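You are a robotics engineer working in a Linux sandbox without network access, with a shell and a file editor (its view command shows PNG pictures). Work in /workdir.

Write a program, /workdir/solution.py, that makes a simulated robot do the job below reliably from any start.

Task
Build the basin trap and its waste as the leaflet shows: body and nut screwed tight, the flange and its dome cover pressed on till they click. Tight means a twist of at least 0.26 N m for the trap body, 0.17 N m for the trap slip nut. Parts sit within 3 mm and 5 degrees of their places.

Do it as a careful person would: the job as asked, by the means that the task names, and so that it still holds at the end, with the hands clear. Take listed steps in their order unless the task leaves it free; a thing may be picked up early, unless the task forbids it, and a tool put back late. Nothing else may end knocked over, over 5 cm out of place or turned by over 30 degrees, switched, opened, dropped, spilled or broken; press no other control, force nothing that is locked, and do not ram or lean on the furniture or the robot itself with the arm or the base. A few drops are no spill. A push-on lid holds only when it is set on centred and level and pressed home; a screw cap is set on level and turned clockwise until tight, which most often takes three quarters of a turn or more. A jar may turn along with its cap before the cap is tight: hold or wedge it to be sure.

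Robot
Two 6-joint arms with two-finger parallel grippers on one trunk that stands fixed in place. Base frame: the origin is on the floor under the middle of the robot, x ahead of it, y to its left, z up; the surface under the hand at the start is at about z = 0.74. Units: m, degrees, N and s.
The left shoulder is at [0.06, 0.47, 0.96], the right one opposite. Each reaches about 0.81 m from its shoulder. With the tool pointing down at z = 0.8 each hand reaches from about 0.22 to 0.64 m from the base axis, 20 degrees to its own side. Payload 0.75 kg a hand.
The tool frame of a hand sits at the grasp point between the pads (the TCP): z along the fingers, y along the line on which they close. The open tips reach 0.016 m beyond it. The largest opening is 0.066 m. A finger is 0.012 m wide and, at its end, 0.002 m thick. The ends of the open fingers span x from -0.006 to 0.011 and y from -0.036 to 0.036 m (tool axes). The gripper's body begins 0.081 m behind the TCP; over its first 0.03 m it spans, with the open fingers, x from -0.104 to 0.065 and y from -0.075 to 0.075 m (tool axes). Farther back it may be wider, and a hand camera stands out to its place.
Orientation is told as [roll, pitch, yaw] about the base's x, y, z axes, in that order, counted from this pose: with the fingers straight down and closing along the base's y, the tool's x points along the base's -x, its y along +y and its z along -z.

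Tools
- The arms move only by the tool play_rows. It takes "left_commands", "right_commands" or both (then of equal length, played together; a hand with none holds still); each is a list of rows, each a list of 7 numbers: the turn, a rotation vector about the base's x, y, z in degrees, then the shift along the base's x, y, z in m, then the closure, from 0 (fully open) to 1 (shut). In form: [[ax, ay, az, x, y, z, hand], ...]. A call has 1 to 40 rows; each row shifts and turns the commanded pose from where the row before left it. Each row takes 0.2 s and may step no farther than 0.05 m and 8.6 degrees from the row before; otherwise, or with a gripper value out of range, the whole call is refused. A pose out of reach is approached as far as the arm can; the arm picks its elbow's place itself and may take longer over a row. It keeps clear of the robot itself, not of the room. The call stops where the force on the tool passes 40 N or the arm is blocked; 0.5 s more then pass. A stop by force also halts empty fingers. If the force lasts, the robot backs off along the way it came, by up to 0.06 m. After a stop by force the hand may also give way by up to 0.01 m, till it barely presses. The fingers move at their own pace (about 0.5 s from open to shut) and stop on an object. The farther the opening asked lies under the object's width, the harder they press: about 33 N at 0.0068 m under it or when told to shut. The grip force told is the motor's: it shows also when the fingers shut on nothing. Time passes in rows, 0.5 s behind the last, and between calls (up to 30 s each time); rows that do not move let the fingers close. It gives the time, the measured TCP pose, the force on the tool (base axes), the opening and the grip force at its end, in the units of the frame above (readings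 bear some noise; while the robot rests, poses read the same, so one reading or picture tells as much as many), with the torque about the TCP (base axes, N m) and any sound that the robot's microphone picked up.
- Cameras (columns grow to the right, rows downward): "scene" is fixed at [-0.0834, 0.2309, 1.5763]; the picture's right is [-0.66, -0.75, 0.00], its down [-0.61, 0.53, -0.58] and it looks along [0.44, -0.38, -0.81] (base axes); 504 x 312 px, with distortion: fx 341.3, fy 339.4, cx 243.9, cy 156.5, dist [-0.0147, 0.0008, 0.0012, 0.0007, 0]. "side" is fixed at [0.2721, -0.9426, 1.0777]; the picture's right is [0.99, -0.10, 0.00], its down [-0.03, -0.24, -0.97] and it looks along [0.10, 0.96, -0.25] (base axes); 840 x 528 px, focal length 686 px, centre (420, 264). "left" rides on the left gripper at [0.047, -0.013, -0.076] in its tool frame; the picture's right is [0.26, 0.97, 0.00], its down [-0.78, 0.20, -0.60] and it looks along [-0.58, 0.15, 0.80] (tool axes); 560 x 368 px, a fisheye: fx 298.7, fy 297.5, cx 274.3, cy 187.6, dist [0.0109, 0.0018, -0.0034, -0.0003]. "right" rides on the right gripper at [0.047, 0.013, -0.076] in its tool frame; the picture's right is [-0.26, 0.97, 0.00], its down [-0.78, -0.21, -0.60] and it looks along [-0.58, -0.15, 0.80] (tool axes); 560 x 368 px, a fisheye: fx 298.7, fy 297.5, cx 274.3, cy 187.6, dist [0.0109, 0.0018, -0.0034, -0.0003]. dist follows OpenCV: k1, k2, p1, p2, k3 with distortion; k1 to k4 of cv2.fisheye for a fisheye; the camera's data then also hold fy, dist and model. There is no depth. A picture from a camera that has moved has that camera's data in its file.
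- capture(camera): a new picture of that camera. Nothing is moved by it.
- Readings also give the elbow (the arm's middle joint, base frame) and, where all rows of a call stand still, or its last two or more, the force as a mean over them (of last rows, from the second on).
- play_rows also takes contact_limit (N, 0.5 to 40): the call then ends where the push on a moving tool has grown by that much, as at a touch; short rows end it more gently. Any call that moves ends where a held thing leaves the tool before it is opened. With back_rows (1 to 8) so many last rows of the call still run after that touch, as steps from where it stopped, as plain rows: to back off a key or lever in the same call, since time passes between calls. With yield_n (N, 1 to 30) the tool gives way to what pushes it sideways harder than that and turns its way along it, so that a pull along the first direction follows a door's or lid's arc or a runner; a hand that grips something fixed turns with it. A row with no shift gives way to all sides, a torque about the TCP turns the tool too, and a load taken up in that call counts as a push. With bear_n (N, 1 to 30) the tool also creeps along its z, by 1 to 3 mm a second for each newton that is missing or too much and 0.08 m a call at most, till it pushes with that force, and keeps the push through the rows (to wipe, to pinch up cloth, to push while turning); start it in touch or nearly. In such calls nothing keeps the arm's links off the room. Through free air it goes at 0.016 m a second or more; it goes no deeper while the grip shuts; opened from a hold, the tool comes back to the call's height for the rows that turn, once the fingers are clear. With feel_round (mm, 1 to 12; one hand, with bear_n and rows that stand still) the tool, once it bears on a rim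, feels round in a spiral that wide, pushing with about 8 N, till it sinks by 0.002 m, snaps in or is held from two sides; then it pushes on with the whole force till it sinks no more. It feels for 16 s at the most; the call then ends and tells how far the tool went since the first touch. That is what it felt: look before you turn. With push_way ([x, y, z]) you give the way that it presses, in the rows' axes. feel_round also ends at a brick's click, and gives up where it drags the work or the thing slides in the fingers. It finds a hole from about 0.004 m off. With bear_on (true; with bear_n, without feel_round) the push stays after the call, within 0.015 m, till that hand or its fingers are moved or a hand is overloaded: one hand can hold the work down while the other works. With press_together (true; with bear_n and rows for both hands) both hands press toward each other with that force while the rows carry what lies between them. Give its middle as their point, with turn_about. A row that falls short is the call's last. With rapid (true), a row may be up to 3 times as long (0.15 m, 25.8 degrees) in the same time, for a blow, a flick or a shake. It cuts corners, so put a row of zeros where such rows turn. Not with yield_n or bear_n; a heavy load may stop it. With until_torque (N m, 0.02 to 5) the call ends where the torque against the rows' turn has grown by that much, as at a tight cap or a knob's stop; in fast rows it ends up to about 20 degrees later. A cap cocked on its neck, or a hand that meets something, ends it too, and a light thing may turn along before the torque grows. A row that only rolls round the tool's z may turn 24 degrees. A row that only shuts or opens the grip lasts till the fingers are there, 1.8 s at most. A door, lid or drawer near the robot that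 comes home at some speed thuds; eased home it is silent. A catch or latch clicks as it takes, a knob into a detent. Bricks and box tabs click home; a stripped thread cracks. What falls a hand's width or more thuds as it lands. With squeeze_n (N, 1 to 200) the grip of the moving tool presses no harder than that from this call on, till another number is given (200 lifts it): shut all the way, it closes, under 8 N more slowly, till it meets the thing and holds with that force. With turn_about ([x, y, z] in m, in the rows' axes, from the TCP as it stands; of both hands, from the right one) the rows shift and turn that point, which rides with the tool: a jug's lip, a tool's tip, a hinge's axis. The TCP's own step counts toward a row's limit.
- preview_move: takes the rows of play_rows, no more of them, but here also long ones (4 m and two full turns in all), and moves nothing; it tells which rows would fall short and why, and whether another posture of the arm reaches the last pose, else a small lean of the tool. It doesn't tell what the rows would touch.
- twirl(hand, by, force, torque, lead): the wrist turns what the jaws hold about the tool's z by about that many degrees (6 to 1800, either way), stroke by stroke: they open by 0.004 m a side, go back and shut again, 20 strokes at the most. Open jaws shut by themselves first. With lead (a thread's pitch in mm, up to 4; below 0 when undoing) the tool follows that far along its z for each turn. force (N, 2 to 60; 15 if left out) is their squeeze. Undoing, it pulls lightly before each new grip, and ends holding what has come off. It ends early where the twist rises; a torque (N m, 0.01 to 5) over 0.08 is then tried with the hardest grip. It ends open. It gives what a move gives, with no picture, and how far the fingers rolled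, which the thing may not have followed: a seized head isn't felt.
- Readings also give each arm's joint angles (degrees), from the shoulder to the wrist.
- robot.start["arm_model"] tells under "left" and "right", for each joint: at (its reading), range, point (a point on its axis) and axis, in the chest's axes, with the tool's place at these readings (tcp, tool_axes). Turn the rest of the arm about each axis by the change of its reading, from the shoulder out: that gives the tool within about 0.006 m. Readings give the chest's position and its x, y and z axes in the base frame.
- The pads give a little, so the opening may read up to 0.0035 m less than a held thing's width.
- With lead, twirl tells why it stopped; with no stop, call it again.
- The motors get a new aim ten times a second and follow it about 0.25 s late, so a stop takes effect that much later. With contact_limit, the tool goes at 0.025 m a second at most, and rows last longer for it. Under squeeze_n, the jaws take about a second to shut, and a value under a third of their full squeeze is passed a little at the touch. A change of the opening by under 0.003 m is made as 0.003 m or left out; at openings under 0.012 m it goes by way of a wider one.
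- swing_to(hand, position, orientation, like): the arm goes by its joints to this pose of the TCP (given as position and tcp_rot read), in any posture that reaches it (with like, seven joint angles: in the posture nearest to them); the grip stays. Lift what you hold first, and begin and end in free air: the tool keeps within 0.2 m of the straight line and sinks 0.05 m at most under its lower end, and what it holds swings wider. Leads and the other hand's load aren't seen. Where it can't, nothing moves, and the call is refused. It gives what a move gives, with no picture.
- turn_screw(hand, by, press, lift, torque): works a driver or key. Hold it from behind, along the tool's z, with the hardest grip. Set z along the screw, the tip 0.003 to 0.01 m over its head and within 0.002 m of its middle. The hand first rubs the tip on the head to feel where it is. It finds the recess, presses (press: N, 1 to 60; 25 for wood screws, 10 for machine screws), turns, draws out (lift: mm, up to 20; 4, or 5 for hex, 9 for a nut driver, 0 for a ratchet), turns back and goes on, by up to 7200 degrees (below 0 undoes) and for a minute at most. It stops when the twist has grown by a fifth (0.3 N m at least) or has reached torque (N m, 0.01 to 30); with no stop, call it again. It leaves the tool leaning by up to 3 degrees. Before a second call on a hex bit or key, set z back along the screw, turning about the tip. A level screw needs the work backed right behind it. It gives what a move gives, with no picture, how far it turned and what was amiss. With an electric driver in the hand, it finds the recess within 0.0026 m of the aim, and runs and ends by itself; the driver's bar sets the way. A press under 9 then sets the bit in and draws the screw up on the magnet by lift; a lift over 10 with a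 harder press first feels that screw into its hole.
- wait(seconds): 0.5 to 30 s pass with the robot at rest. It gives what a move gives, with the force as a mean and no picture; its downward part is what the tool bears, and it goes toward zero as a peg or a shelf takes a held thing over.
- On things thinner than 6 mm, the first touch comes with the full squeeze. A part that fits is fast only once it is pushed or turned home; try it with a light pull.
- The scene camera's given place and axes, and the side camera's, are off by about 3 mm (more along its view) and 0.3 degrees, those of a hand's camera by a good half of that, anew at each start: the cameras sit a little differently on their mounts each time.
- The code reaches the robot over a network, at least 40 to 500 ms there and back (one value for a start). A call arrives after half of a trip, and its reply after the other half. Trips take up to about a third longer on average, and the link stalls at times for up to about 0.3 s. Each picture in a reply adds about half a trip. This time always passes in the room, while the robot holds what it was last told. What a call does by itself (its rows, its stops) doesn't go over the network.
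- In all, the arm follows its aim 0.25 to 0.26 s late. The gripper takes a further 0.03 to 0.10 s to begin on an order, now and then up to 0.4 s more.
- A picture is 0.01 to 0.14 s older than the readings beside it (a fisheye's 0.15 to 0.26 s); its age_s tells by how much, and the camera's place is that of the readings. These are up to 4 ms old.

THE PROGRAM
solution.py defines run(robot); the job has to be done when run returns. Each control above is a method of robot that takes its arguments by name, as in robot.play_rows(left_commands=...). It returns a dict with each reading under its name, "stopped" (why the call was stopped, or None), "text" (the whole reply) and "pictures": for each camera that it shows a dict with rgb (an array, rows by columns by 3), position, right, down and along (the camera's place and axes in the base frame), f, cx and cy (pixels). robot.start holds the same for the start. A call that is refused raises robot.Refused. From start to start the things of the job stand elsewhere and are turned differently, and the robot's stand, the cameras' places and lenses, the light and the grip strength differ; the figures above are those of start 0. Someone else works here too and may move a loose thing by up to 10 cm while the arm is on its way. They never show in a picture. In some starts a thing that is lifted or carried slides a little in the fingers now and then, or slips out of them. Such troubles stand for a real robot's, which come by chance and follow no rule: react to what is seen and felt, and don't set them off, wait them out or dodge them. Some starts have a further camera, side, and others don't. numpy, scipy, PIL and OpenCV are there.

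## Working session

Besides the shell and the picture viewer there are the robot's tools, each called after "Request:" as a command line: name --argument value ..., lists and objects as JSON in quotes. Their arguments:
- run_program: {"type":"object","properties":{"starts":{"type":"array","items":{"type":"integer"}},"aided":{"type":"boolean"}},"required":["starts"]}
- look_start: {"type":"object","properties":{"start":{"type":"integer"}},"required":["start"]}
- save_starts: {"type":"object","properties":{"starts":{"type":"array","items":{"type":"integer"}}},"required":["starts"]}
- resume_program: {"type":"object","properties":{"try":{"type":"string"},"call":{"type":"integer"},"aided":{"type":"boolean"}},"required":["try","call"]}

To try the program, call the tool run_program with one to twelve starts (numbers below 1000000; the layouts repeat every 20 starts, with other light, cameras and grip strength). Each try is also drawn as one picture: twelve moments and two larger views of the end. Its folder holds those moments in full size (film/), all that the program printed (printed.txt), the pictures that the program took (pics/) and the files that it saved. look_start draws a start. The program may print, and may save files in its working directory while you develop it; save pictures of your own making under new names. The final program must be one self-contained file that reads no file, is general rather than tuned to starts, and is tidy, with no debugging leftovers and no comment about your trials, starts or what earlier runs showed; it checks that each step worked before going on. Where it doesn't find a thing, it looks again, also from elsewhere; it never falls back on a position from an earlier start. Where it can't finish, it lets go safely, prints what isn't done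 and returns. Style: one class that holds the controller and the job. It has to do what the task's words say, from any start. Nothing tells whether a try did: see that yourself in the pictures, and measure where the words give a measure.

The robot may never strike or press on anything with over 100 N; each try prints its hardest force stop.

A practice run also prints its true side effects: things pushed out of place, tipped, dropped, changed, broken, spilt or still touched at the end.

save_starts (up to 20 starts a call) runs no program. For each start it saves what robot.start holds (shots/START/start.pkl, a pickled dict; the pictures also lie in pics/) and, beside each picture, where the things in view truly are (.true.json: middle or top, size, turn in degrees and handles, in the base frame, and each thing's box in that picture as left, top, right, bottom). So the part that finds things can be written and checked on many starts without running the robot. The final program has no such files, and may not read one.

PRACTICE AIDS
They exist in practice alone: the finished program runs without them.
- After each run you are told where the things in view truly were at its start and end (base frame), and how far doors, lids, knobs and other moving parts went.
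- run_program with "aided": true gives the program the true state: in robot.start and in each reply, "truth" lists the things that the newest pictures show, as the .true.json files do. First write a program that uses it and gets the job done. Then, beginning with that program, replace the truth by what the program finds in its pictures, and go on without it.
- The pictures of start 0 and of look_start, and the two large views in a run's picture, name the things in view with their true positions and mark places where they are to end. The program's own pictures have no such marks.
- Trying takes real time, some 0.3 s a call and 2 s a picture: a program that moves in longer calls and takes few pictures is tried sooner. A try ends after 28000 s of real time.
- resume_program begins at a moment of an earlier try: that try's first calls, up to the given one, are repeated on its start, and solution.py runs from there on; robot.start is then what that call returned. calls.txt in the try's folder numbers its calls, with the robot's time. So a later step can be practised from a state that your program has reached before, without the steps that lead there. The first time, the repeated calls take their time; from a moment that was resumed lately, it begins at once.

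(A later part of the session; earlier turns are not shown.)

```bash
cd /workdir && cat src/f_finding.py src/g_recipes.py
```

```text
# ------------------------------------------------------------------ finding things on the table

GREY, BLACK, RED, BLUE, YELLOW, WOOD, CHROME = range(7)
HUES = {"seal": BLACK, "washer": RED, "ring": BLUE, "basket": YELLOW, "flange": CHROME, "dome": CHROME}
# How far a part's axis is tipped when it lies on its side.
LYING = {"bowl": 90, "body": 94, "pipe": 90, "nut": 90, "flange": 78, "basket": 100}
# How far the body is tipped when it leans on its spout.
PROPPED = 38
COMPACT = ("flange", "dome", "basket")
SEARCH_ORDER = ("washer", "ring", "body", "bowl", "nut", "pipe", "basket", "seal", "flange", "dome")
CELL = 0.004
FIELD = np.stack(np.meshgrid(np.arange(-0.28, 0.34, CELL), np.arange(-0.54, 0.54, CELL),
                             np.arange(0.002, 0.116, CELL), indexing="ij"), -1)


def tints(image):
    """Red and blue against green, and brightness, all as logarithms."""
    red, green, blue = np.moveaxis(np.log(image + 8), -1, 0)
    return np.stack([red - green, blue - green, green], -1)


def white_balance(shots):
    """What tints a camera gives to a middle grey, judged by the board and the table."""
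    spots = FIELD[::3, ::3, 0]
    colours = np.vstack([sample(shot.image, project(shot, spots)) for shot in shots])
    out = np.vstack([beyond_board(spots)] * len(shots))
    teal = np.median(tints(colours[is_teal(colours) & (out < 0)]), 0)
    wood = np.median(tints(colours[is_wood(colours) & (out > 0.01) & (out < 0.12)]), 0)
    return (teal + wood) / 2 + [0.11, 0.12, 0]


def hues_of(shot):
    """How much each pixel looks like each hue, from 0 to 1."""
    red, blue, light = np.moveaxis(tints(shot.image) - shot.balance, -1, 0)

    def above(value, limit, width):
        return np.clip(0.5 + (value - limit) / width, 0, 1)

    plain = above(red, -0.2, 0.1) * above(-red, -0.3, 0.1)
    pale = plain * above(blue, -0.17, 0.08) * above(-blue, -0.2, 0.1)
    black = above(-light, 0.55, 0.4) * above(-abs(red), -0.3, 0.1)
    busy = cv2.GaussianBlur(abs(light - cv2.GaussianBlur(light, (0, 0), 3)), (0, 0), 2)
    chrome = np.maximum(above(busy, 0.045, 0.06) * above(red, -0.2, 0.15), pale) * (1 - black)
    return np.stack([pale, black, above(red - abs(blue), 0.3, 0.3), above(blue, 0.2, 0.15), above(-blue, 0.7, 0.3),
                     plain * above(-blue, 0.17, 0.08), chrome], -1).astype(np.float32)


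def hues_at(points, shots):
    """The mean hues that the shots show at a table of points."""
    sums = np.zeros((*points.shape[:2], CHROME + 2), np.float32)
    for shot in shots:
        hues = np.dstack([hues_of(shot), np.ones_like(shot.free)]) * shot.free[..., None]
        for first in range(0, len(points), 20):
            sums[first:first + 20] += sample(hues, project(shot, points[first:first + 20]))
    return sums[..., :-1] / (sums[..., -1:] + 0.3)


def find_leaflet(shots):
    """Pose of the middle of the leaflet's foot: paper lies inside its outline, wood before and beside it."""
    slope = np.array([0.5, 0, 0.866])
    rims = [(Y * y, slope, -X) for y in np.linspace(-0.2, 0.2, 9)]
    rims += [(side * 0.21 * Y + slope * up, -side * Y, side * Y) for side in (-1, 1) for up in (0.01, 0.03, 0.06)]
    paper, bare = (np.array([rim[0] + TABLE * Z + reach * rim[way] for rim in rims for reach in (0.005, 0.02)])
                   for way in (1, 2))
    rng, best = np.random.default_rng(0), np.array([0.22, 0, 0])
    for scale in (1, 0.3, 0.1):
        tries = best + scale * rng.uniform(-1, 1, (1000, 3)) * [0.07, 0.25, 14]
        poses = [pose([x, y, 0], turn(Z * yaw)) for x, y, yaw in tries]
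        grey = hues_at(np.array([carry(place, np.vstack([paper, bare])) for place in poses]), shots)[..., GREY]
        choice = np.argmax(grey[:, :len(paper)].mean(1) - grey[:, len(paper):].mean(1))
        best = tries[choice]
    return poses[choice]


def rested(part, rotation):
    """The pose in which a part so turned rests on the level zero, with its middle over the origin."""
    middle = rotation[:, 2] * part.height / 2
    return pose([-middle[0], -middle[1], -(part.skin @ rotation[2]).min()], rotation)


def stances(part):
    """The poses in which a part may stand, on its foot or on its head, lean or lie."""
    spouted = len(part.pieces) > 1
    yaws = [turn(Z * yaw) for yaw in range(0, 360, 15)]
    rotations = yaws[:1] + [turn(X * 180)] * (part.name in ("bowl", "nut", "flange"))
    if spouted:
        rotations = [yaw @ turn(Y * tip) for tip in (0, PROPPED) for yaw in yaws]
    if part.name in LYING:
        tips = [LYING[part.name], -LYING[part.name]][:1 + spouted]
        rotations += [yaw @ turn(X * tip) for tip in tips for yaw in yaws]
    if part.name in COMPACT:
        rotations += [yaw @ turn(X * 16) for yaw in yaws[::3]]
    poses = [rested(part, rotation) for rotation in rotations]
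    return poses + [shifted(poses[0], Z * RAILS)] * int(part.height < 0.01)


def hull_of(shots, leaflet):
    """The hues that all shots agree on in each cell over the table, and where a thing may lie."""
    points = FIELD + Z * floor_under(FIELD)[..., None]
    hull = hues_at(points.reshape(len(points), -1, 3), shots).reshape(*points.shape[:3], -1)**2
    ground = points[:, :, 0]
    top = (hull[:, :, 0, WOOD] > 0.4) | (beyond_board(ground) < 0.02)
    labels = cv2.connectedComponents(cv2.erode(top.astype(np.uint8), np.ones((3, 3))))[1]
    table = labels == np.median(labels[beyond_board(ground) < 0])
    outline = cv2.convexHull(cv2.findNonZero(table.astype(np.uint8)))
    table = cv2.erode(cv2.fillConvexPoly(np.zeros(table.shape, np.uint8), outline, 1), np.ones((9, 9))) > 0
    views = sum(sample(shot.free, project(shot, ground)) * (np.linalg.norm(ground - shot.camera[:3, 3], axis=-1) < 0.6)
                for shot in shots)
    seen = views > (beyond_board(ground) > 0.06)
    return hull, table & seen & (off_leaflet(ground.reshape(-1, 3), leaflet).reshape(table.shape) > 0.01)


def filling(part):
    """Points in a part's walls, and points a little outside it, in its own frame."""
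    cloud = np.random.default_rng(0).uniform(part.skin.min(0) - 0.01, part.skin.max(0) + 0.01, (6000, 3))
    depth = distance_to(cloud, [new_part(part.name, shape=part.pieces)])
    return cloud[solid(cloud, part)][:120], cloud[(depth > 0.004) & (depth < 0.009)][:120]


def guess_by_shape(part, filled, vacant):
    """The likeliest poses of a part: its hue fills it there, and ends round it."""
    cells = np.argwhere(vacant & (cv2.dilate(filled[..., 1:8].max(-1), np.ones((7, 7))) > 0.25))
    strides, values, poses = np.array([filled[0].size, filled.shape[2], 1]), filled.ravel(), stances(part)
    scores, fillings = np.zeros((len(poses), len(cells))), filling(part)
    for row, place in zip(scores, poses):
        for points, weight in zip(fillings, (1, -0.6)):
            steps = np.rint((carry(place, points) - FIELD[0, 0, 0] * Z) / CELL).astype(int)
            steps = steps[(steps[:, 2] >= 0) & (steps[:, 2] < filled.shape[2])]
            row += weight * values.take((cells @ strides[:2])[:, None] + steps @ strides, mode="clip").mean(1)
    found, marks = [], np.array([place[:3, :3] @ [0.5 * (len(part.pieces) > 1), 0, 1] for place in poses])
    spots = FIELD[cells[:, 0], cells[:, 1], 0] * [1, 1, 0]
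    while len(found) < 18 and scores.max(initial=0) > 0.06:
        row, cell = np.unravel_index(scores.argmax(), scores.shape)
        found.append(shifted(poses[row], spots[cell] + Z * floor_under(spots[cell])))
        near = np.linalg.norm(spots - spots[cell], axis=1) < (0.035 if part.height > 0.01 else 0.01)
        scores[np.ix_(np.linalg.norm(marks - marks[row], axis=1) < 0.6, near)] = -1
        scores[abs(marks[:, 2] - marks[row, 2]) < 0.5] -= 0.05 * near
    return found


def guess_by_spot(part, filled, vacant):
    """Every stance of a part at each of the spots where its hue is thickest. Chrome may show
    its outline only, so rings are filled in, and then lines are wiped out."""
    layer = filled[..., 1:int(part.height / CELL)].mean(-1)
    radius = part.pieces[0].tubes[:, 1].max() / CELL
    for operation, size in ((cv2.MORPH_CLOSE, 1.4), (cv2.MORPH_OPEN, 1.2)):
        disc = cv2.getStructuringElement(cv2.MORPH_ELLIPSE, (int(size * radius) | 1,) * 2)
        layer = cv2.morphologyEx(layer, operation, disc)
    blur = 0.65 * part.pieces[0].tubes[0, 1] / CELL
    heap = cv2.GaussianBlur(layer, (0, 0), blur) - cv2.GaussianBlur(layer, (0, 0), 2.5 * blur)
    peaks = vacant & (heap == cv2.dilate(heap, np.ones((7, 7))))
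    peaks &= heap > 0.2 * heap[peaks].max(initial=0.01)
    spots = FIELD[:, :, 0][peaks][np.argsort(-heap[peaks])[:5]] * [1, 1, 0]
    return [shifted(place, spot + Z * floor_under(spot)) for spot in spots for place in stances(part)]


def sliding(part, shift, twist):
    """Freedom to slide about on the table and to turn there."""
    round_and_upright = len(part.pieces) == 1 and abs(part.pose[2, 2]) > 0.999
    return play_of(part, [shift, shift, 0], [0, 0, 0 if round_and_upright else twist])


def tumbling(part, shift, tip):
    """Freedom to shift and to tip any way."""
    return play_of(part, [shift] * 3, [tip, tip, tip * (len(part.pieces) > 1)], part.pose[:3, :3])


def rests(part):
    """How a nearly upright part may rest where it is: level on the board, the rails or the table,
    or leaning over the board's edge."""
    middle, radius = middle_of(part) * [1, 1, 0], part.pieces[0].tubes[0, 1]
    out, outward = slopes(beyond_board, middle, [MM] * 3)
    out, level = out - BOARD_RIM, turn_onto(part.pose[:3, 2], Z) @ part.pose[:3, :3]
    foot_out = out - part.height / 8
    lean = np.degrees(np.arcsin(-TABLE / (radius + np.clip(foot_out, 0, radius))))
    options = [(out < 0.004, level, 0), (out < 0 and part.height < 0.01, level, RAILS),
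               (out > radius - 0.006, level, TABLE),
               (-0.006 < foot_out < radius + 0.006, turn(np.cross(Z, outward) * lean) @ level, TABLE)]
    return [shifted(rested(part, rotation), middle + Z * height) for possible, rotation, height in options if possible]


def come_to_rest(part, shots, others):
    """Fit a loose part freely, then as it may rest there, which is likelier; return the best fit's worth."""
    seek(part, shots, others, tumbling(part, 2, 8), 12)
    propped = part.name == "body" and abs(angle(part.pose[:3, 2], Z) - PROPPED) < 17
    if propped:
        find_spout(part, shots, others)
    polish([(part, tumbling(part, 2, 5))], shots, others)
    upright = angle(part.pose[:3, 2], Z) < 45 and not propped
    trials = [(agreement(part, shots, others) - upright * (0.12 if part.name == "dome" else 0.05), part.pose)]
    for part.pose in rests(part) * upright:
        seek(part, shots, others, sliding(part, 6, 3), 14)
        polish([(part, play_of(part, [2, 2, 0.5], [0, 0, 3 * (part.name == "body")]))], shots, others)
        trials.append((agreement(part, shots, others), part.pose))
    worth, part.pose = max(trials, key=lambda trial: trial[0])
    return worth


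def nearest_shots(shots, point, count=6):
    """The nearest of the shots that have a point in view."""
    showing = [shot for shot in shots if sample(shot.free, project(shot, point[None, None])).any()]
    return sorted(showing, key=lambda shot: np.linalg.norm(shot.camera[:3, 3] - point))[:count]


def agreement(part, shots, others):
    """How much better the part's edges lie on seen edges than they would by chance."""
    return seek(part, shots, others, sliding(part, 0.01, 0.01), 8)


def find_spout(body, shots, others):
    """Turn the body about its axis to where its spout is seen best."""
    start, trials = body.pose, []
    for yaw in range(0, 360, 15):
        body.pose = start @ pose(rotation=turn(Z * yaw))
        score = seek(body, shots, others, play_of(body, [1, 1, 3], [0, 0, 9], start[:3, :3]), 14)
        trials.append((score + 0.01 * (yaw == 0), body.pose))
    body.pose = pose(start[:3, 3], max(trials, key=lambda trial: trial[0])[1][:3, :3])


def is_seen(part, shots, others):
    """Whether the shots show a part's edges, and its colour if it has one, where it is thought to be."""
    hue, shares = HUES.get(part.name, CHROME), []
    points = carry(part.pose, filling(part)[0])
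    for shot in shots * (hue != CHROME):
        pixels = project(shot, points[None])
        shown = (sample(shot.free, pixels)[0] > 0) & ~hidden(points, shot.camera[:3, 3], others)
        shares.extend(sample(hues_of(shot), pixels)[0, shown, hue])
    return agreement(part, shots, others) > 0.05 and (len(shares) < 10 or np.mean(shares) > 0.25)


def find_part(part, guesses, shots, filled, others, leaflet):
    """Fit a part from some guessed poses and leave it at the best; return what that fit is worth."""
    trials, results = [], [(0.0, part.pose)]
    for part.pose in guesses:
        near = nearest_shots(shots, middle_of(part))
        trials.append((seek(part, near, others, sliding(part, 10, 14), 16), part.pose, near))
    for _, part.pose, near in sorted(trials, key=lambda trial: -trial[0])[:7]:
        seek(part, near, others, tumbling(part, 4, 14), 12)
        worth, inside = come_to_rest(part, near, others), carry(part.pose, filling(part)[0])
        cells = np.rint((inside - FIELD[0, 0, 0] - np.outer(floor_under(inside), Z)) / CELL).astype(int)
        hue = filled[tuple(np.clip(cells, 0, np.array(filled.shape) - 1).T)].mean()
        overlap = np.mean(np.minimum(distance_to(inside, others), off_leaflet(inside, leaflet)) < -2 * MM)
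        stray = max(beyond_board(middle_of(part)) - 0.1, 0)
        worth += 0.1 * hue + 0.02 * max(part.pose[2, 2], -0.5) - 0.5 * overlap - 0.3 * stray
        results.append((worth * (1 if len(near) > 1 else 0.7), part.pose))
    worth, part.pose = max(results, key=lambda result: result[0])
    return worth


# ------------------------------------------------------------------ how each part is handled

def recipe(onto, squeeze, slant, *millimetres):
    names = ("grip", "depth", "width", "meets", "freed", "seat")
    return SimpleNamespace(onto=onto, squeeze=squeeze, slant=slant, **dict(zip(names, np.array(millimetres) * MM)))


# In the leaflet's order: the part that it goes onto, the squeeze (N), the most that the hand may
# slant against its axis; in mm the height of the grip on it, how far the tips reach past that and
# its width there; then the height of its foot where it meets the stack, is let go and is home.
RECIPES = {
    "bowl": recipe(None, 200, 40, 28, 8, 56.4, 0, 0, 0),
    "seal": recipe("bowl", 15, 10, 2, 2.5, 3.9, 51, 51.5, 36),
    "body": recipe("bowl", 200, 0, 76, 6, 40.6, 50, 48.5, 40),
    "pipe": recipe("body", 25, 30, 92, 6, 32, 122, 67, 66),
    "washer": recipe("pipe", 15, 20, 5, 2, 3.8, 171, 168, 122),
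    "ring": recipe("pipe", 12, 20, 1.5, 3, 40.6, 171, 160, 129),
    "nut": recipe("pipe", 200, 20, 14, 6, 51, 150, 142, 112),
    "flange": recipe("pipe", 25, 20, 44.5, 7.5, 58.4, 171, 157, 155),
    "basket": recipe("flange", 15, 30, 31, 5, 11.6, 201, 180, 177),
    "dome": recipe("basket", 20, 20, 4.5, 3.5, 51.8, 215, 208.5, 207),
}
# Where their usual grip is out of reach, these are moved by their foot.
BY_THE_FOOT = {"body": recipe(None, 200, 0, 8, 6, 58.4), "nut": recipe(None, 25, 0, 6, 5, 51),
               "flange": recipe(None, 25, 0, 10, 6, 37.6)}
# The soft rings are pinched by their wall, at this radius, so that they stay round.
WALL = {"seal": 26.6 * MM, "washer": 18.1 * MM}
# The twist (N m) at which a thread is tight, and the threads' pitch.
TIGHT, PITCH = {"body": 0.26, "nut": 0.17}, 3 * MM
CLICKING = ("flange", "dome")
# The opening with which the fingertips push a part home.
PUSH_GAP = {"seal": 51.5 * MM, "pipe": 27.5 * MM, "washer": 34.5 * MM, "ring": 34.5 * MM,
            "flange": 44 * MM, "basket": 0.0, "dome": 0.0}
FULL_GAP, TIP, PAD_MIDDLE = 66 * MM, 16 * MM, 3.5 * MM


def slanted(around, slant):
    """Axes of a tool that comes down a part's axis, slanted about the line on which it closes."""
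    return turn(Z * around) @ turn(Y * slant) @ FINGERS_DOWN


def grasp(part, around, slant=0, side=0):
    """The tool's pose in a part's frame. A threaded part is held on the axis of the wrist."""
    axes = slanted(around, slant)
    held_at = [0 if part.name in TIGHT else PAD_MIDDLE, side * WALL.get(part.name, 0), TIP - part.how.depth]
    return pose(Z * part.how.grip - axes @ held_at, axes)


def opening_for(part):
    return min(part.how.width + (9 if part.name in WALL else 16) * MM, FULL_GAP)


def grips(arm, part):
    """Whether the fingers stand as far apart as they do on this part; they and their pads give."""
    return 0.88 * part.how.width - 2.5 * MM < arm.gap < part.how.width + (1 if part.name in WALL else 3) * MM


def wrist_room(arm):
    """How much farther the wrist can turn clockwise."""
    return 160 - MIRROR[arm.name] * arm.q[5]


def backed(tool, distance):
    return shifted(tool, -tool[:3, 2] * distance)


def off_floor(tool):
    """The tool's pose, raised by a little if its fingertips would reach into what lies flat under a thin part."""
    tips = carry(tool, FINGER[0, [[1, 3, 0], [2, 3, 0]]])
    return shifted(tool, Z * np.clip(np.max(floor_under(tips) - tips[:, 2]), 0, 0.003))


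def all_round(point, rotation=np.eye(3)):
    """A pose at a point, turned every way about the vertical."""
    return [pose(point, turn(Z * yaw) @ rotation) for yaw in range(0, 360, 15)]
```

```bash
cd /workdir && ls -t dev | head -50; cat src/m_motion.py
```

```text
sights3.py
sights2.py
sights.py
ledge.py
t205b.py
t205.py
picsheet.py
t_l8.py
t_ck2.py
t_ck.py
t117.py
e1.py
t80.py
replay.py
lint.py
t_dry.py
dry.py
t76.py
upt.py
harness.py
lib.py
drift.py
aims.py
spots.py
spots2.py
stockv.py
stock.py
cover.py
spots3.py
mkstock.py
det8.py
views.py
show.sh
smoke.py
ly.py
tq.py
lp.py
pp.py
br.py
det7.py
view.py
sub.py
fric2.py
fric.py
calls.py
det1.py
det6.py
det5.py
det4.py
det3.py


# ------------------------------------------------------------------ the controller

HOME = np.array([10.0, -15, 90, 0, 90, 0])
# Where the right hand goes to look over the table: x, y and z in the robot's frame, lean and roll.
SURVEY = [(0.25, -0.04, 0.95, -15, -50), (0.24, -0.24, 1.01, 20, -70), (0.23, -0.40, 0.98, 10, 60),
          (0.34, -0.37, 0.97, 10, 70), (0.38, -0.41, 0.96, 30, 100), (0.47, -0.36, 1.02, 30, 160)]
# The spots of the table that it then looks at, each from a bearing against that of its arm.
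OVERVIEW = [(-0.09, -0.1, 0), (0.07, -0.1, 20), (0.08, -0.3, -40), (-0.03, -0.33, 50), (-0.1, -0.3, -70),
            (-0.15, -0.18, -45)]
FIXTURES = [("nest", 0.025, 0), ("stub", 0.095, -0.135), ("peg", 0.09, 0.15), ("long rails", -0.075, 0.13),
            ("short rails", -0.01, 0.225), ("short rails", -0.09, 0.225)]


class Setback(Exception):
    """A step did not go as planned."""


class TrapBuilder:
    """Drives both arms, keeps track of the parts and puts them together."""

    def __init__(self, robot):
        self.robot = robot
        self.arms = [SimpleNamespace(name=hand, held=None, grip=0.0, rows=0) for hand in HANDS]
        self.fixtures = [new_part(name, pose([x, y, 0])) for name, x, y in FIXTURES]
        self.parts, self.known, self.stack, self.done, self.clicked = {}, {}, [], [], set()
        self.leaflet = self.site = self.step = self.offered = self.lifter = None
        self.unknown_height = 0.0
        self.chance = np.random.default_rng(0)
        self.read(robot.start)
        for arm in self.arms:
            arm.aim = arm.q
            arm.errors, arm.knowledge = -0.748 * np.eye(18)[8], np.diag(ERROR_SPREAD**-2.0)
            arm.slack = np.array([[0, -1.2, -0.4, 0, 0.1, 0], [0.13, 1.05, 0.45, 0.12, 0.25, 0.15]]).T
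            arm.doubt = np.eye(2) * (0.3 * arm.slack[:, 1, None, None])**2
            start = robot.start["pictures"][arm.name]
            camera = pose(start["position"], np.column_stack([start[key] for key in ("right", "down", "along")]))
            arm.mount = inverse(forward(arm.name, arm.q)) @ camera

    # -------------------------------------------------------------- readings and rows

    def listen(self, reply):
        if "heard: snap" in reply["text"] and self.step in CLICKING:
            self.clicked.add(self.step)
        return reply

    def read(self, reply):
        self.reply = self.listen(reply)
        for arm in self.arms:
            axes = Rotation.from_euler("xyz", reply[arm.name + "_tcp_rot"], degrees=True).as_matrix()
            arm.q = sharpened(arm.name, np.delete(reply[arm.name + "_joint angles"], 2),
                              pose(reply[arm.name + "_position"], axes @ FINGERS_DOWN))
            arm.gap = reply[arm.name + "_finger_gap"]
            if arm.held:
                arm.held.pose = self.tool(arm) @ arm.hold

    def tool(self, arm, q=None):
        """Where the tool truly is, or would be at other readings."""
        return true_tool(arm.name, arm.errors, arm.q if q is None else q)

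    def joints(self, arm, tool, near=None):
        """The readings at which the tool truly has this pose; None if there are none."""
        q = backward(arm.name, inverse(base_pose(arm.name, arm.errors)) @ tool, arm.q if near is None else near)
        return q - arm.errors[:6] if q is not None and allowed(q - arm.errors[:6]) else None

    def play(self, arm, aims, **options):
        """Send the motors through these joint angles, in rows of allowed length."""
        rows = []
        for aim in aims:
            step = step_between(forward(arm.name, arm.aim), forward(arm.name, aim))
            count = int(max(np.linalg.norm(step[:3]) / 0.045, np.linalg.norm(step[3:]) / 8.4)) + 1
            rows += [[*(np.roll(step, 3) / count).tolist(), float(arm.grip)]] * count
            arm.aim = aim
        arm.rows += len(rows)
        for first in range(0, len(rows), 40):
            self.read(self.robot.play_rows(**{arm.name + "_commands": rows[first:first + 40]}, **options))
            if self.reply["stopped"] or "out of reach" in self.reply["text"]:
                for each in self.arms:
                    if each is arm or each.name + " hand" in str(self.reply["stopped"]):
                        each.aim, each.rows = each.q, np.inf
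                raise Setback("the arm was stopped: " + str(self.reply["stopped"] or "out of reach"))

    def swing(self, arm, q):
        """Go by the joints to q. This also makes the motors' aim known exactly."""
        arm.aim, arm.rows = q + arm.slack[:, 0] * leverage(arm.name, q), 0
        tool = forward(arm.name, arm.aim)
        angles = Rotation.from_matrix(tool[:3, :3] @ FINGERS_DOWN).as_euler("xyz", degrees=True)
        self.read(self.robot.swing_to(hand=arm.name, position=tool[:3, 3].tolist(), orientation=angles.tolist(),
                                      like=np.insert(arm.aim, 2, 0).tolist()))

    def steer(self, arm, path, free=True, push=np.zeros(3)):
        """Lead the joints along a path, aiming ahead by what sag and friction hold back."""
        start = arm.q
        ways = np.clip(np.diff([start, *path], axis=0) / 0.03, -1, 1)
        levers, drag = [leverage(arm.name, q) for q in (start, *path)], arm.slack[:, 1]
        rests = [start, *path] + arm.slack[:, 0] * levers + strain_for(arm.name, start, push)
        aims = rests + drag * np.vstack([ways[0], ways])
        self.play(arm, [*aims, aims[-1], aims[-1], rests[-1]])
        arm.doubt[:, 0, 0] += (drag * np.abs(path[-1] - start)[1:].max() / 50)**2 + (drag / 40)**2
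        for joint in np.flatnonzero(free & (np.abs(ways[-1]) == 1) & (levers[-1] > 0.45)):
            blend, doubt = np.array([levers[-1][joint], ways[-1, joint]]), arm.doubt[joint]
            short = np.clip(path[-1][joint] - arm.q[joint], -0.7, 0.7)
            doubt[0, 0] += max(abs(short) - 0.5, 0)**2
            gain = doubt @ blend / (blend @ doubt @ blend + 0.13**2)
            arm.slack[joint] += gain * short
            doubt -= np.outer(gain, blend @ doubt)

    def between(self, arm, start, end, pace=1.0):
        """Joint angles from start to end, a row apart."""
        travel = np.abs(end - start) @ np.linalg.norm(jacobian(arm.name, start)[:3], axis=0)
        count = int(max(travel / 0.05, np.linalg.norm(end - start) / 8) / pace) + 1
        return list(np.linspace(start, end, count + 1)[1:])

    def line(self, arm, start, goal, stride=0.02):
        """Joint angles that take the tool in a straight line to a pose; None if it can't."""
        tool, path = self.tool(arm, start), [start]
        step = step_between(tool, goal)
        count = int(max(np.linalg.norm(step[:3]) / stride, np.linalg.norm(step[3:]) / 8)) + 1
        for share in np.linspace(0, 1, count + 1)[1:]:
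            path.append(self.joints(arm, nudged(tool, share * step), path[-1]))
            if path[-1] is None or np.abs(path[-1] - path[-2]).max() > 30 or path[-1][4] * path[-2][4] < 0:
                return None
        return path[1:]

    def go(self, arm, goal, stride=0.01, **options):
        """Take the tool in a straight line to a pose."""
        path = self.line(arm, arm.q, goal, stride)
        if path is None:
            raise Setback("the %s hand cannot go straight on" % arm.name)
        self.steer(arm, path, **options)

    def settle(self, arm, goal, within=0.5 * MM, tries=5):
        """Correct the tool's pose till it is that close to the goal or, after so many tries, nearly so;
        return how close it has come."""
        for leeway in [1] * tries + [2, 2.5, 3, np.inf]:
            miss = np.linalg.norm(step_between(self.tool(arm), goal) * [1, 1, 0.5, MM, MM, MM])
            if miss < within * leeway:
                break
            self.go(arm, goal, 5 * MM)
        return miss

    def dip(self, arm, point, target, depth):
        """Take a point of the tool down through a target, and on by a depth. Every joint that moves
        lands a little off, so the wrist is trimmed first, and then the shoulder moves alone."""
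        for tries_left in range(10, -1, -1):
            at, slope = slopes(lambda q: carry(self.tool(arm, q), point), arm.q, [0.01] * 6)
            change = np.zeros(6)
            change[[1, 3, 4]] = np.linalg.lstsq(slope[:, [1, 3, 4]], target - at, rcond=0.05)[0]
            off = abs(change) * np.linalg.norm(slope, axis=0) * [0, 0, 0, 1, 1, 0] > (0.4 - 0.02 * tries_left) * MM
            if not off.any() or not tries_left:
                break
            self.steer(arm, [arm.q + change * off])
        dip = np.eye(6)[1] * (target[2] - depth - at[2]) / slope[2, 1]
        self.steer(arm, [arm.q + dip / 2, arm.q + dip], free=False)

    def lower(self, arm, goal, most, until=lambda: False):
        """Go down to a pose, pushing harder (N) where it does not give, up to the most."""
        push, stride, left = 0, 3 * MM, self.tool(arm)[2, 3] - goal[2, 3]
        while left > 0.6 * MM and push <= most and not until():
            try:
                self.go(arm, shifted(goal, Z * max(left - stride, 0)), 1.5 * MM, free=False, push=-Z * push)
            except Setback:
                if "force" in str(self.reply["stopped"]):
                    return
                raise
            before, left = left, self.tool(arm)[2, 3] - goal[2, 3]
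            if before - left < 0.35 * min(stride, before):
                push, stride = push + 3, 3 * MM
            elif not push:
                stride = min(stride + 2 * MM, 7 * MM, max(left / 2, 3 * MM))

    def ease(self, arm):
        """Stop pushing, and stay in place."""
        self.play(arm, [arm.q + arm.slack[:, 0] * leverage(arm.name, arm.q)] * 2)

    def set_grip(self, arm, gap, squeeze=200):
        arm.grip = float(np.clip(1 - gap / FULL_GAP, 0, 1))
        self.play(arm, [arm.aim], squeeze_n=squeeze)

    # -------------------------------------------------------------- looking

    def snap(self, arm):
        picture = self.listen(self.robot.capture(camera=arm.name))["pictures"][arm.name]
        lens = SimpleNamespace(focus=np.array([picture["f"], picture["fy"]]), dist=picture["dist"],
                               centre=np.array([picture["cx"], picture["cy"]]))
        shot = SimpleNamespace(hand=arm.name, q=arm.q, gap=arm.gap, lens=lens, tool=self.tool(arm),
                               camera=true_camera(arm, arm.errors, arm.q),
                               image=cv2.GaussianBlur(picture["rgb"].astype(np.float32), (0, 0), 0.7))
        shot.outline = board_outline(shot)
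        return shot

    def look(self, arm):
        """A shot from where the hand is. What it shows of the board keeps the arm calibrated."""
        shot, other = self.snap(arm), self.other(arm)
        calibrate(arm, [shot], [2, 1, 0.5, 0.5])
        shot.tool, shot.camera, shot.balance = self.tool(arm), true_camera(arm, arm.errors, arm.q), arm.balance
        close = np.linalg.norm(self.tool(other)[:3, 3] - shot.camera[:3, 3]) < 0.35
        prepare(shot, *[self.tool(other), other.gap] * int(close))
        if arm.held:
            arm.held.pose = shot.tool @ arm.hold
        return shot

    def survey(self):
        """Photograph the table from all round with each hand, and calibrate its arm from that."""
        shots = []
        for arm in self.arms:
            self.swing(arm, HOME)
        for arm in self.arms:
            side, own = MIRROR[arm.name], []
            for x, y, height, lean, roll in SURVEY:
                place = np.array([x, side * y, height - 0.748])
                heading = bearing(place - SHOULDER[arm.name])
                goal = self.joints(arm, pose(place, tool_axes(heading, lean, side * roll)))
                self.steer(arm, self.between(arm, arm.q, goal))
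                own.append(self.snap(arm))
            self.steer(arm, self.between(arm, arm.q, HOME))
            shots.append(own)
        middle = board_middle(sum(shots, []))
        for arm, own in zip(self.arms, shots):
            arm.errors[6:9] -= middle
            calibrate(arm, own, [30, 20, 12, 8, 5, 3, 2, 1.2, 0.8, 0.5, 0.5])
            arm.balance = white_balance(own)
            for shot in own:
                shot.balance = arm.balance
                prepare(shot)
        return sum(shots, [])
```

```bash
cd /workdir && cat src/o_stock.py src/p_handling.py
```

```text
    # -------------------------------------------------------------- keeping track of the parts

    def view(self, arm, *wish):
        """Go to a viewpoint and look; a list of that one shot, or of none if there is no such place."""
        q = self.viewpoint(arm, *wish)
        if q is None:
            return []
        self.travel(arm, q)
        return [self.look(arm)]

    def look_round(self, spots):
        """Shots of some spots by both hands, from above the height of anything that lies about."""
        shots, self.unknown_height = [], 0.115
        try:
            for arm in self.arms:
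                for point, swing in spots(MIRROR[arm.name]):
                    swing += self.chance.uniform(-25, 25)
                    shots += self.view(arm, point, 0.27, 10, bearing(point - self.shoulder(arm)) + swing)
                self.park(arm)
        finally:
            self.unknown_height = 0.0
        return shots

    def take_stock(self, shots=()):
        """Find every part anew. Where one is in doubt, look at its likeliest places again.
        A bare bowl counts as loose, since it may have been moved off its site."""
        shots = [*shots, *self.look_round(
            lambda side: [(np.array([x, side * y, 0]), side * swing) for x, y, swing in OVERVIEW])]
        if self.stack:
            self.stack = [part for part in self.stack if part.name in self.done]
            self.parts = {part.name: part for part in self.stack}
            self.square_up()
            self.search_stack(shots, 5, 0.02)
        doubts = self.find_loose_parts(shots)
        if doubts:
            shots += self.look_round(lambda side: [(point, swing) for point in doubts for swing in (-45, 45)
                                                   if side * point[1] < 0.1])
            self.find_loose_parts(shots)
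        if self.offered and self.offered not in self.done:
            self.find_offered_part()
        if len(self.stack) == 1:
            self.stack, self.done, self.offered = [], [], None

    def find_offered_part(self):
        """Unless the present step's part plainly lies loose, look for it on the stack from near."""
        loose, seat = self.parts.get(self.step), RECIPES[self.step].seat
        if loose and loose.worth > 0.2 and self.step not in self.clicked:
            return
        part = self.parts[self.step] = new_part(self.step, pose(self.on_axis(seat + 0.01)))
        target, shots = self.on_axis(seat + part.height), []
        for arm in self.arms:
            shots += self.view(arm, target, 0.18, 40, bearing(target - self.shoulder(arm)))
            self.park(arm)
        self.find_stack(shots)
        if self.step == "body":
            find_spout(part, shots, self.parts_but(part))
        if self.step in self.clicked:
            self.stack.append(part)
        elif not self.find_on_stack(part, shots, 0.15 if loose and loose.worth > 0.15 else 0):
            del self.parts[self.step]
            self.parts.update({self.step: loose} if loose else {})

    def find_loose_parts(self, shots):
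        """Look for each part that is not built in, first where it last was and then everywhere;
        return the places that are in doubt."""
        hull, vacant = hull_of(shots, self.leaflet)
        self.parts, doubts = {part.name: part for part in self.stack}, []
        for everywhere, name in product((False, True), sorted(SEARCH_ORDER, key=lambda name: name == self.offered)):
            if name in self.parts:
                continue
            part, found, filled = new_part(name), self.parts_but(), hull[..., HUES.get(name, GREY)]
            last = [self.known[name]] if name in self.known and name != self.offered else []
            guesses = [known.pose for known in last]
            if everywhere:
                free = vacant & (distance_to(FIELD[:, :, 3].reshape(-1, 3), found).reshape(vacant.shape) > 0.008)
                guesses += (guess_by_spot if name in COMPACT else guess_by_shape)(part, filled, free)
            part.worth = find_part(part, guesses, shots, filled, found, self.leaflet)
            if part.worth > 0.15 and (everywhere or np.linalg.norm(middle_of(part) - middle_of(*last)) < 4 * MM):
                self.parts[name] = self.known[name] = part
            elif everywhere:
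                doubts += map(middle_of, last + [part] * bool(part.worth))
                self.parts.update({name: part} if part.worth > 0.1 else {})
        return doubts

    def refit(self, part, shots, shift):
        """Fit a loose part anew within some millimetres of its known place; tell whether it is there.
        Seen from its end, a lying part hardly shows how it is turned, so what is known of that counts."""
        others, known = self.parts_but(part), part.pose
        seek(part, shots, others, sliding(part, shift, 8), 22)
        trials = [(come_to_rest(part, shots, others), part.pose)]
        if abs(known[2, 2]) < 0.9:
            part.pose = known
            seek(part, shots, others, play_of(part, [shift, shift, 2], [0, 0, 0]), 22)
            polish([(part, tumbling(part, 2, 1))], shots, others)
            trials.append((agreement(part, shots, others) + 0.07, part.pose))
        part.pose = max(trials, key=lambda trial: trial[0])[1]
        return is_seen(part, shots, others)

    def hold_freedom(self, arm, scale):
        """How a held part may lie in the fingers: a pinched ring droops, any part pivots on the pads."""
        part, tool = arm.held, self.tool(arm)
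        pivot = carry(tool, [PAD_MIDDLE, 0, TIP - part.how.depth])
        turns = [6 * scale if part.name in WALL else 1.5, 4 * scale, 3 * (part.name == "body")]
        return play_of(part, [2 * scale, 1, 2 * scale], turns, tool[:3, :3], pivot)

    def check_hold(self, arm, shot):
        """See how the held part lies in the fingers now."""
        part, trials = arm.held, []
        if not grips(arm, part):
            raise Setback("the %s is not in the hand as it should be" % part.name)
        for scale in (1, 2.5, 6):
            part.pose = shot.tool @ arm.hold
            seek(part, [shot], [], self.hold_freedom(arm, scale), int(10 + 8 * scale))
            seek(part, [shot], [], self.hold_freedom(arm, 0.7), 10)
            polish([(part, self.hold_freedom(arm, 0.7))], [shot], [])
            trials.append((agreement(part, [shot], []) - 0.012 * scale, part.pose))
        part.pose = max(trials, key=lambda trial: trial[0])[1]
        arm.hold = inverse(shot.tool) @ part.pose

    def find_stack(self, shots, shift=3):
        """Fit the stack as one within some millimetres of its known place, as the first shot has it.
        The other shots are made to agree with that."""
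        whole, others = joined(self.stack), self.parts_but(*self.stack)
        twist = 6 * ("body" in [part.name for part in self.stack])
        for share in (1, 0.3):
            seek(whole, shots, others, play_of(whole, [shift * share] * 2 + [0], [0, 0, twist * share]), 8 + 2 * shift)
        polish([(whole, play_of(whole, [2, 2, 0], [0, 0, twist / 3]))], shots, others, MM)
        move_along(self.stack, whole.pose)
        return agreement(whole, shots, others)

    def search_stack(self, shots, steps, pitch):
        """Find the stack and its spout within so many steps of its known place, or raise a setback."""
        whole, trials = joined(self.stack), []
        start, body = whole.pose, self.parts.get("body")
        for x, y in product(np.arange(-steps, steps + 1) * pitch, repeat=2):
            whole.pose = shifted(start, [x, y, 0])
            near = shots if len(shots) < 4 else nearest_shots(shots, whole.pose[:3, 3], 4)
            score = seek(whole, near, [], play_of(whole, [0.55 * pitch / MM] * 2 + [0], [0, 0, 0]), 18)
            trials.append((score + 0.02 * (x == y == 0), whole.pose, near))
        _, whole.pose, near = max(trials, key=lambda trial: trial[0])
        move_along(self.stack, whole.pose)
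        if any(part is body for part in self.stack):
            find_spout(body, near, self.parts_but(body))
        if self.find_stack(near) < 0.05:
            raise Setback("the stack is not to be seen")

    def square_up(self):
        """Think of the built parts as being home, on the bowl's axis."""
        foot = self.stack[0].pose[:3, 3] * [1, 1, 0]
        for part in self.stack:
            if part.name in self.done:
                part.pose = pose(foot + Z * part.how.seat, turn(Z * bearing(part.pose[:3, 0])))

    def on_axis(self, height):
        """The point at that height on the axis of the part that the present step's part goes onto."""
        base = self.parts[RECIPES[self.step].onto].pose
        return carry(base, Z * (height - base[2, 3]) / base[2, 2])

    def stack_top(self):
        return max(part.pose[2, 3] + part.height for part in self.stack)

    def find_on_stack(self, part, shots, least=0.0):
        """Look along the stack for a part that fits at least so well. If it is there, count it to the stack;
        tell whether it is."""
        self.stack = [other for other in self.stack if other is not part]
        how, trials, others = part.how, [], self.parts_but(part)
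        rotation = turn(Z * bearing(part.pose[:3, 0]))
        for height in np.arange(how.seat, max(how.meets, how.freed) + 4 * MM, 3 * MM):
            part.pose = pose(self.on_axis(height), rotation)
            seek(part, shots, others, play_of(part, [1.5, 1.5, 2], [4, 4, 15 * (part.name == "body")]), 12)
            polish([(part, tumbling(part, 1, 3))], shots, others)
            trials.append((agreement(part, shots, others), part.pose))
        for worth, part.pose in sorted(trials, key=lambda trial: -trial[0])[:4]:
            if worth > least and is_seen(part, shots, others):
                self.stack.append(part)
                return True
        return False

    def watch(self, arm, height):
        """Have the other hand look at the stack at that height, across this hand's own view."""
        watcher, target = self.other(arm), self.stack[0].pose[:3, 3] + Z * height
        return self.view(watcher, target, 0.16, 50, bearing(self.tool(arm)[:3, 1]), True)

    def height_over_seat(self, part, shots):
        """How far a part on the stack is from home, its lean counted in."""
        if not self.find_on_stack(part, shots):
            raise Setback("the %s is not on the stack" % part.name)
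        rim = carry(part.pose, circle(12) * part.pieces[0].tubes[0, 1])
        return (rim[:, 2].max() + part.pose[2, 3]) / 2 - part.how.seat

    def inspect(self, arm, part):
        """See with both hands where a part has got to on the stack; return how far it is from home."""
        shots = [self.look(arm), *self.watch(arm, part.how.seat + part.height)]
        self.stack = [other for other in self.stack if other is not part]
        self.find_stack(shots)
        return self.height_over_seat(part, shots)

    # -------------------------------------------------------------- taking and putting

    def plan(self, part, places, most_slant, rise, wound=False):
        """The easiest way to take a part and bring it to one of some (cost, pose); None if there is none."""
        plans, name = [], part.name
        gap, but = opening_for(part), [part] * (name in WALL)
        for arm, slant, side in product(self.arms, range(-most_slant, most_slant + 1, 10),
                                        (-1, 1) if name in WALL else (0,)):
            tools = [off_floor(part.pose @ grasp(part, around, slant, side)) for around in range(0, 360, 15)]
            take = self.easiest(arm, [(25 * abs(tool[2, 1]), tool) for tool in tools if tool[2, 2] < -0.2],
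                                gap, 0.02, but)
            if take:
                take.grasp = inverse(part.pose) @ take.tool
                put = self.easiest(arm, [(cost, off_floor(place @ take.grasp)) for cost, place in places],
                                   gap, rise, [part, *self.stack * (name in WALL)], wound)
                if put:
                    take.stretched = min(q[2] for q in put.near) < JOINT_LOW[2] + 12
                    plans.append((take.cost + put.cost + abs(slant) * (0.6 if name in WALL else 0.2), take))
        return min(plans, key=lambda plan: plan[0])[1] if plans else None

    def pick(self, part, take):
        """Take a part as planned and lift it. Tell whether that was done: the plan may not suit
        the part as it is seen from near."""
        arm, how = take.arm, part.how
        hovers = [self.joints(arm, backed(take.tool, distance), take.near[0]) for distance in (0.06, 0.045)]
        self.travel(arm, next(q for q in [*hovers, take.near[1]] if q is not None))
        self.set_grip(arm, FULL_GAP)
        shot = self.look(arm)
        if not self.refit(part, [shot], 7):
            raise Setback("the %s is not where it was" % part.name)
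        q = self.joints(arm, part.pose @ take.grasp)
        if q is None or self.margins(arm, q, opening_for(part), [part] * (part.name in WALL)).min() < -2 * MM:
            return False
        stands_out = part.height - how.grip if take.grasp[2, 2] < 0 else how.grip
        tips_clear = min(stands_out + how.depth + 6 * MM + 0.02 * np.hypot(*take.grasp[:2, 2]), 0.03)
        self.settle(arm, backed(part.pose @ take.grasp, tips_clear), MM, 2)
        if not self.refit(part, [self.look(arm), shot][:1 + (part.pose[2, 2] < 0.999)], 3):
            raise Setback("the %s has been moved" % part.name)
        self.set_grip(arm, opening_for(part))
        self.settle(arm, part.pose @ take.grasp, 0.7 * MM, 4)
        self.close_on(arm, part)
        arm.held, arm.hold, arm.source = part, inverse(self.tool(arm)) @ part.pose, self.tool(arm)
        arm.hold[1, 3] += (inverse(take.grasp) - arm.hold)[1] @ [0, 0, how.grip, 1]
        lift = self.way_up(arm, arm.q, 0.025) or [take.near[2]]
        arm.over_source = lift[-1]
        self.steer(arm, lift)
        self.check_hold(arm, self.look(arm))
        return True

    def close_on(self, arm, part):
        self.set_grip(arm, 0, part.how.squeeze)
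        self.play(arm, [arm.aim] * 3)
        if not grips(arm, part):
            raise Setback("the fingers did not close on the %s as they should" % part.name)

    def let_go(self, arm, gap, distance=0.03):
        """Open the fingers where they are, and draw them back."""
        self.ease(arm)
        arm.held = None
        self.set_grip(arm, gap)
        self.draw_back(arm, distance)

    def draw_back(self, arm, distance):
        self.steer(arm, self.way_up(arm, arm.q, 0, distance) or self.way_up(arm, arm.q, 0, distance / 2) or [arm.q])

    def bring(self, arm, places, rise, wound=False):
        """Take the held part to that far over the easiest of some (cost, pose); return that pose."""
        part = arm.held
        put = self.easiest(arm, [(cost, off_floor(place @ inverse(arm.hold))) for cost, place in places],
                           opening_for(part), rise, self.stack * (part.name in WALL), wound)
        if put is None:
            raise Setback("the %s cannot be brought to its place as it is held" % part.name)
        self.travel(arm, put.near[2])
        return put.tool @ arm.hold

    def tool_for(self, arm, foot, axis=Z):
        """The tool's pose that puts the held part's foot at a point, with its axis along a way."""
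        rotation = (self.tool(arm) @ arm.hold)[:3, :3]
        return pose(foot, turn_onto(rotation[:, 2], axis) @ rotation) @ inverse(arm.hold)

    def set_down(self, arm, places):
        """Put the held part on the board, in the easiest of some (cost, pose)."""
        part, place = arm.held, self.bring(arm, places, 0.02)
        self.check_hold(arm, self.look(arm))
        goal = self.tool_for(arm, place[:3, 3], place[:3, 2])
        self.settle(arm, shifted(goal, Z * 0.006), MM, 2)
        self.lower(arm, shifted(goal, -Z * 1.5 * MM), 3)
        self.let_go(arm, opening_for(part))
        self.set_grip(arm, FULL_GAP)
        if not self.refit(part, [self.look(arm)], 4):
            raise Setback("the %s did not stay where it was put" % part.name)

    def board_spots(self, margin):
        spots = FIELD[::3, ::3, 0].reshape(-1, 3) * [1, 1, 0]
        return spots[beyond_board(spots) < -margin]

    def reaches(self, spots):
        """How far spots lie from each shoulder, as seen from above."""
        return np.array([np.linalg.norm((spots - self.shoulder(arm))[:, :2], axis=1) for arm in self.arms])

    def off_platform(self, spots):
        return off_platform(carry(inverse(base_pose(HANDS[0], self.arms[0].errors)), spots))

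    def free_spots(self, part, radius, suits=lambda spot: True):
        """For each hand a few empty spots of the board, away from the site and within easy reach, as (cost, spot)."""
        spots, chosen = self.board_spots(min(radius, 0.03) + 0.008), []
        others = self.parts_but(part) + self.fixtures
        room = np.min([distance_to(spots + Z * height, others) for height in (0.003, 0.03)], 0) - radius
        crowding = 500 * np.maximum(0.04 - room, 0) + 500 * np.maximum(0.07 - self.off_platform(spots), 0)
        crowding[(room < 0.01) | (np.linalg.norm(spots - self.site, axis=1) < radius + 0.085)] = np.inf
        for reach in self.reaches(spots):
            costs, own = crowding + 300 * np.maximum(reach - 0.47, 0), []
            while len(own) < 4 and costs.min() < 80:
                cost, spot = costs.min(), spots[costs.argmin()]
                costs[np.linalg.norm(spots - spot, axis=1) < 0.05] = np.inf
                own += [(cost, spot)] if suits(spot) else []
            chosen += own
        return chosen

    def upright_places(self, part, *suits):
        radius = np.linalg.norm(part.skin[:, :2], axis=1).max()
        spots = self.free_spots(part, min(radius, 0.04), *suits)
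        return [(cost, place) for cost, spot in spots for place in all_round(spot)
                if self.room(carry(shifted(place, Z * 0.01), part.skin), part).min() > 0.007]

    def lying_places(self, part):
        """Places for a part to lie with its top toward a shoulder, best ones from where it can be stood up."""
        rotation, rolls, places, upright = part.pose[:3, :3], [0], [], self.upright_places(part)
        if abs(rotation[2, 2]) > 0.5:
            rotation, rolls = turn(X * LYING.get(part.name, 90)), range(0, 360, 30 if len(part.pieces) == 1 else 360)
        for (cost, spot), swing in product(self.free_spots(part, part.height / 2), range(-90, 91, 30)):
            homeward = min((self.shoulder(arm) - spot for arm in self.arms), key=np.linalg.norm)
            yaw = bearing(homeward) - bearing(rotation[:, 2]) + swing
            place = shifted(rested(part, turn(Z * yaw) @ rotation), spot)
            if self.room(carry(shifted(place, Z * 0.01), part.skin), part).min() > 0.005:
                cost += abs(swing) / 3 + 100 * (self.plan(new_part(part.name, place), upright, 120, 0.02) is None)
                places += [(cost, place @ pose(rotation=turn(Z * roll))) for roll in rolls]
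        return places

    def restage(self, part, suits=lambda spot: True):
        """Stand a part upright on a free spot, best on one that suits what is to come. If no hand can,
        lay it so that one can next time. The pipe may have either end up. Tell whether a way was found."""
        self.park_both()
        usual, upturned = part.how, part.pose[2, 2] < -0.7
        holds = [(usual, 120)] * (not upturned) + [(BY_THE_FOOT.get(part.name, usual), 160)]
        wishes = (lambda part: self.upright_places(part, suits), self.upright_places, self.lying_places)
        ends = [part.pose] + [part.pose @ pose(Z * part.height, turn(X * 180))] * (part.name == "pipe")
        for (part.how, most_slant), places_for, part.pose in product(holds, wishes, ends):
            places = places_for(part)
            take = self.plan(part, places, most_slant, 0.02)
            if take:
                if self.pick(part, take):
                    self.set_down(take.arm, places)
                break
        part.how = usual
        return take is not None

    def make_room(self, part):
        """Move away one of the loose parts that crowd a part; tell whether a way was found."""
        skin = carry(part.pose, part.skin)
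        crowd = [(distance_to(skin, [other]).min(), other.name) for other in self.parts_but(part, *self.stack)
                 if other.height > 0.01]
        return any(self.restage(self.parts[name], lambda spot: distance_to(spot[None], [part])[0] > 0.1)
                   for distance, name in sorted(crowd) if distance < 0.06)

    def fetch(self, part, places, rise, wound=False):
        """Take a part so that it can go to one of some places; return the arm. Move it first if need be,
        or if the arm would have no length to spare for the part's turning in the fingers."""
        def suits(spot):
            take = self.plan(new_part(part.name, pose(spot)), places, RECIPES[part.name].slant, rise, wound)
            return take and not take.stretched

        for attempt in range(6):
            self.park_both()
            take = self.plan(part, places, part.how.slant, rise, wound)
            if take and take.stretched and attempt < 2 and self.restage(part, suits):
                continue
            if take:
                if self.pick(part, take):
                    return take.arm
            elif not (self.restage(part, suits) or self.make_room(part)):
                break
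        raise Setback("found no way to take the %s" % part.name)
```

```bash
cd /workdir && ls runs/047_start200; head -c 1200 runs/047_start200/calls.txt; echo; tail -n 5 runs/047_start200/calls.txt; grep -c . runs/047_start200/calls.txt; grep -i -c snap runs/047_start200/calls.txt; cat dev/stock.py; cat build.py
```

```text
calls.txt
film
film.png
pics
printed.txt
solution.py
1 1.9 s swing_to
2 3.1 s swing_to
3 8.1 s play_rows
4 8.2 s capture
5 14.3 s play_rows
6 14.4 s capture
7 19.3 s play_rows
8 19.4 s capture
9 21.8 s play_rows
10 21.9 s capture
11 24.6 s play_rows
12 24.7 s capture
13 28.0 s play_rows
14 28.1 s capture
15 34.0 s play_rows
16 39.0 s play_rows
17 39.2 s capture
18 45.2 s play_rows
19 45.4 s capture
20 50.2 s play_rows
21 50.4 s capture
22 52.8 s play_rows
23 52.9 s capture
24 55.6 s play_rows
25 55.7 s capture
26 59.0 s play_rows
27 59.1 s capture
28 64.8 s play_rows
29 70.9 s play_rows
30 71.0 s capture
31 75.2 s play_rows
32 75.3 s capture
33 79.1 s play_rows
34 79.3 s capture
35 84.5 s play_rows
36 84.6 s capture
37 92.3 s play_rows
38 92.5 s capture
39 96.1 s play_rows
40 96.2 s capture
41 101.5 s play_rows
42 102.4 s swing_to
43 106.9 s play_rows
44 107.0 s capture
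45 110.9 s play_rows
46 111.0 s capture
47 115.8 s play_rows
48 116.0 s capture
49 122.6 s play_rows
50 122.7 s capture
51 130.4 s play_rows
52 130.6 s capture
53 133.2 s play_rows
54 133.3 s capture
55 138.6 s play_rows
56 139.4 s swing_to
57 171.9 s play_rows
58 172.7 s play_rows
59 172.9 s capture
60 176.2 s play_rows
61 177.9 s play_rows
62 178.0 s capture
63 178.
924 1753.0 s play_rows
925 1754.8 s play_rows
926 1756.1 s play_rows
927 1762.5 s play_rows
928 1763.3 s swing_to
928
0
"""python dev/stock.py PATTERN [verbose parts]: re-stock cases against the truth"""
exec(open('/workdir/dev/lib.py').read())
import os
def case(f):
    ck,raw=pickle.load(open(f,'rb')); B=builder_of(ck); S=[]
    for d in raw:
        sh=SimpleNamespace(**d); sh.image=cv2.GaussianBlur(cv2.imdecode(sh.image,1).astype(np.float32),(0,0),.7); prepare(sh); S.append(sh)
    if B.leaflet is None:
        for h in HANDS:
            bal=white_balance([s for s in S if s.hand==h][:6])
            for sh in S:
                if sh.hand==h: sh.balance=bal
        B.leaflet=find_leaflet(S)
    for arm in B.arms: arm.held=None
    if B.stack:
        B.stack=[p for p in B.stack if p.name in B.done]
        foot=centre_of(S[-1].truth,'bowl')*[1,1,0]; B.stack[0].pose[:3,3]=foot; B.square_up()
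    return B,S
def judge(B,S):
    tr=S[-1].truth; out=[]
    for n in RECIPES:
        if n in B.done: continue
        c=centre_of(tr,n); on=B.stack and np.hypot(*(c-B.stack[0].pose[:3,3])[:2])<.02
        p=B.parts.get(n)
        if p is None:
            if not on: out.append('**%s missing %s'%(n,(c*1e3).round()))
            continue
        e=np.linalg.norm(carry(p.pose,[.013*(n=='body'),0,p.height/2])-c)*1e3; tl=angle(p.pose[:3,2],Z)
        bad=e>5 or (abs(tl-tr[n]['tilt'])>8 and n!='pipe')
        if bad or p.worth<.18: out.append('%s%s %.2f e%.0f %d/%d%s'%('**'*bool(bad),n,p.worth,e,tl,tr[n]['tilt'],' (on stack)'*bool(on)))
    return out
if __name__=='__main__':
    for f in sorted(glob.glob('/workdir/v/stock/'+sys.argv[1]+'.pkl')):
        t=time.time(); B,S=case(f)
        if os.environ.get('FORGET'): B.known={}
        d=B.find_loose_parts(S)
        print(os.path.basename(f)[:-4],len(S),'done',len(B.done),'doubts',len(d),' | '.join(judge(B,S)),'t%d'%(time.time()-t),flush=True)
"""python build.py [exp.py [checkpoint.pkl]] -> solution.py"""
import sys,glob,base64,zlib
src=''.join(open(f).read() for f in sorted(glob.glob('/workdir/src/*.py')) if len(sys.argv)==1 or 'z_run' not in f)
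if len(sys.argv)>1:
    ck=repr(base64.b85encode(zlib.compress(open(sys.argv[2],'rb').read()))) if len(sys.argv)>2 else 'None'
    src+=open('/workdir/dev/harness.py').read()+'\nCHECKPOINT = '+ck+'\n'+open('/workdir/exp/proto.py').read()*('X_' in open(sys.argv[1]).read())+open(sys.argv[1]).read()
compile(src,'solution.py','exec'); open('/workdir/solution.py','w').write(src); print(len(src.split('\n')),'lines')
```

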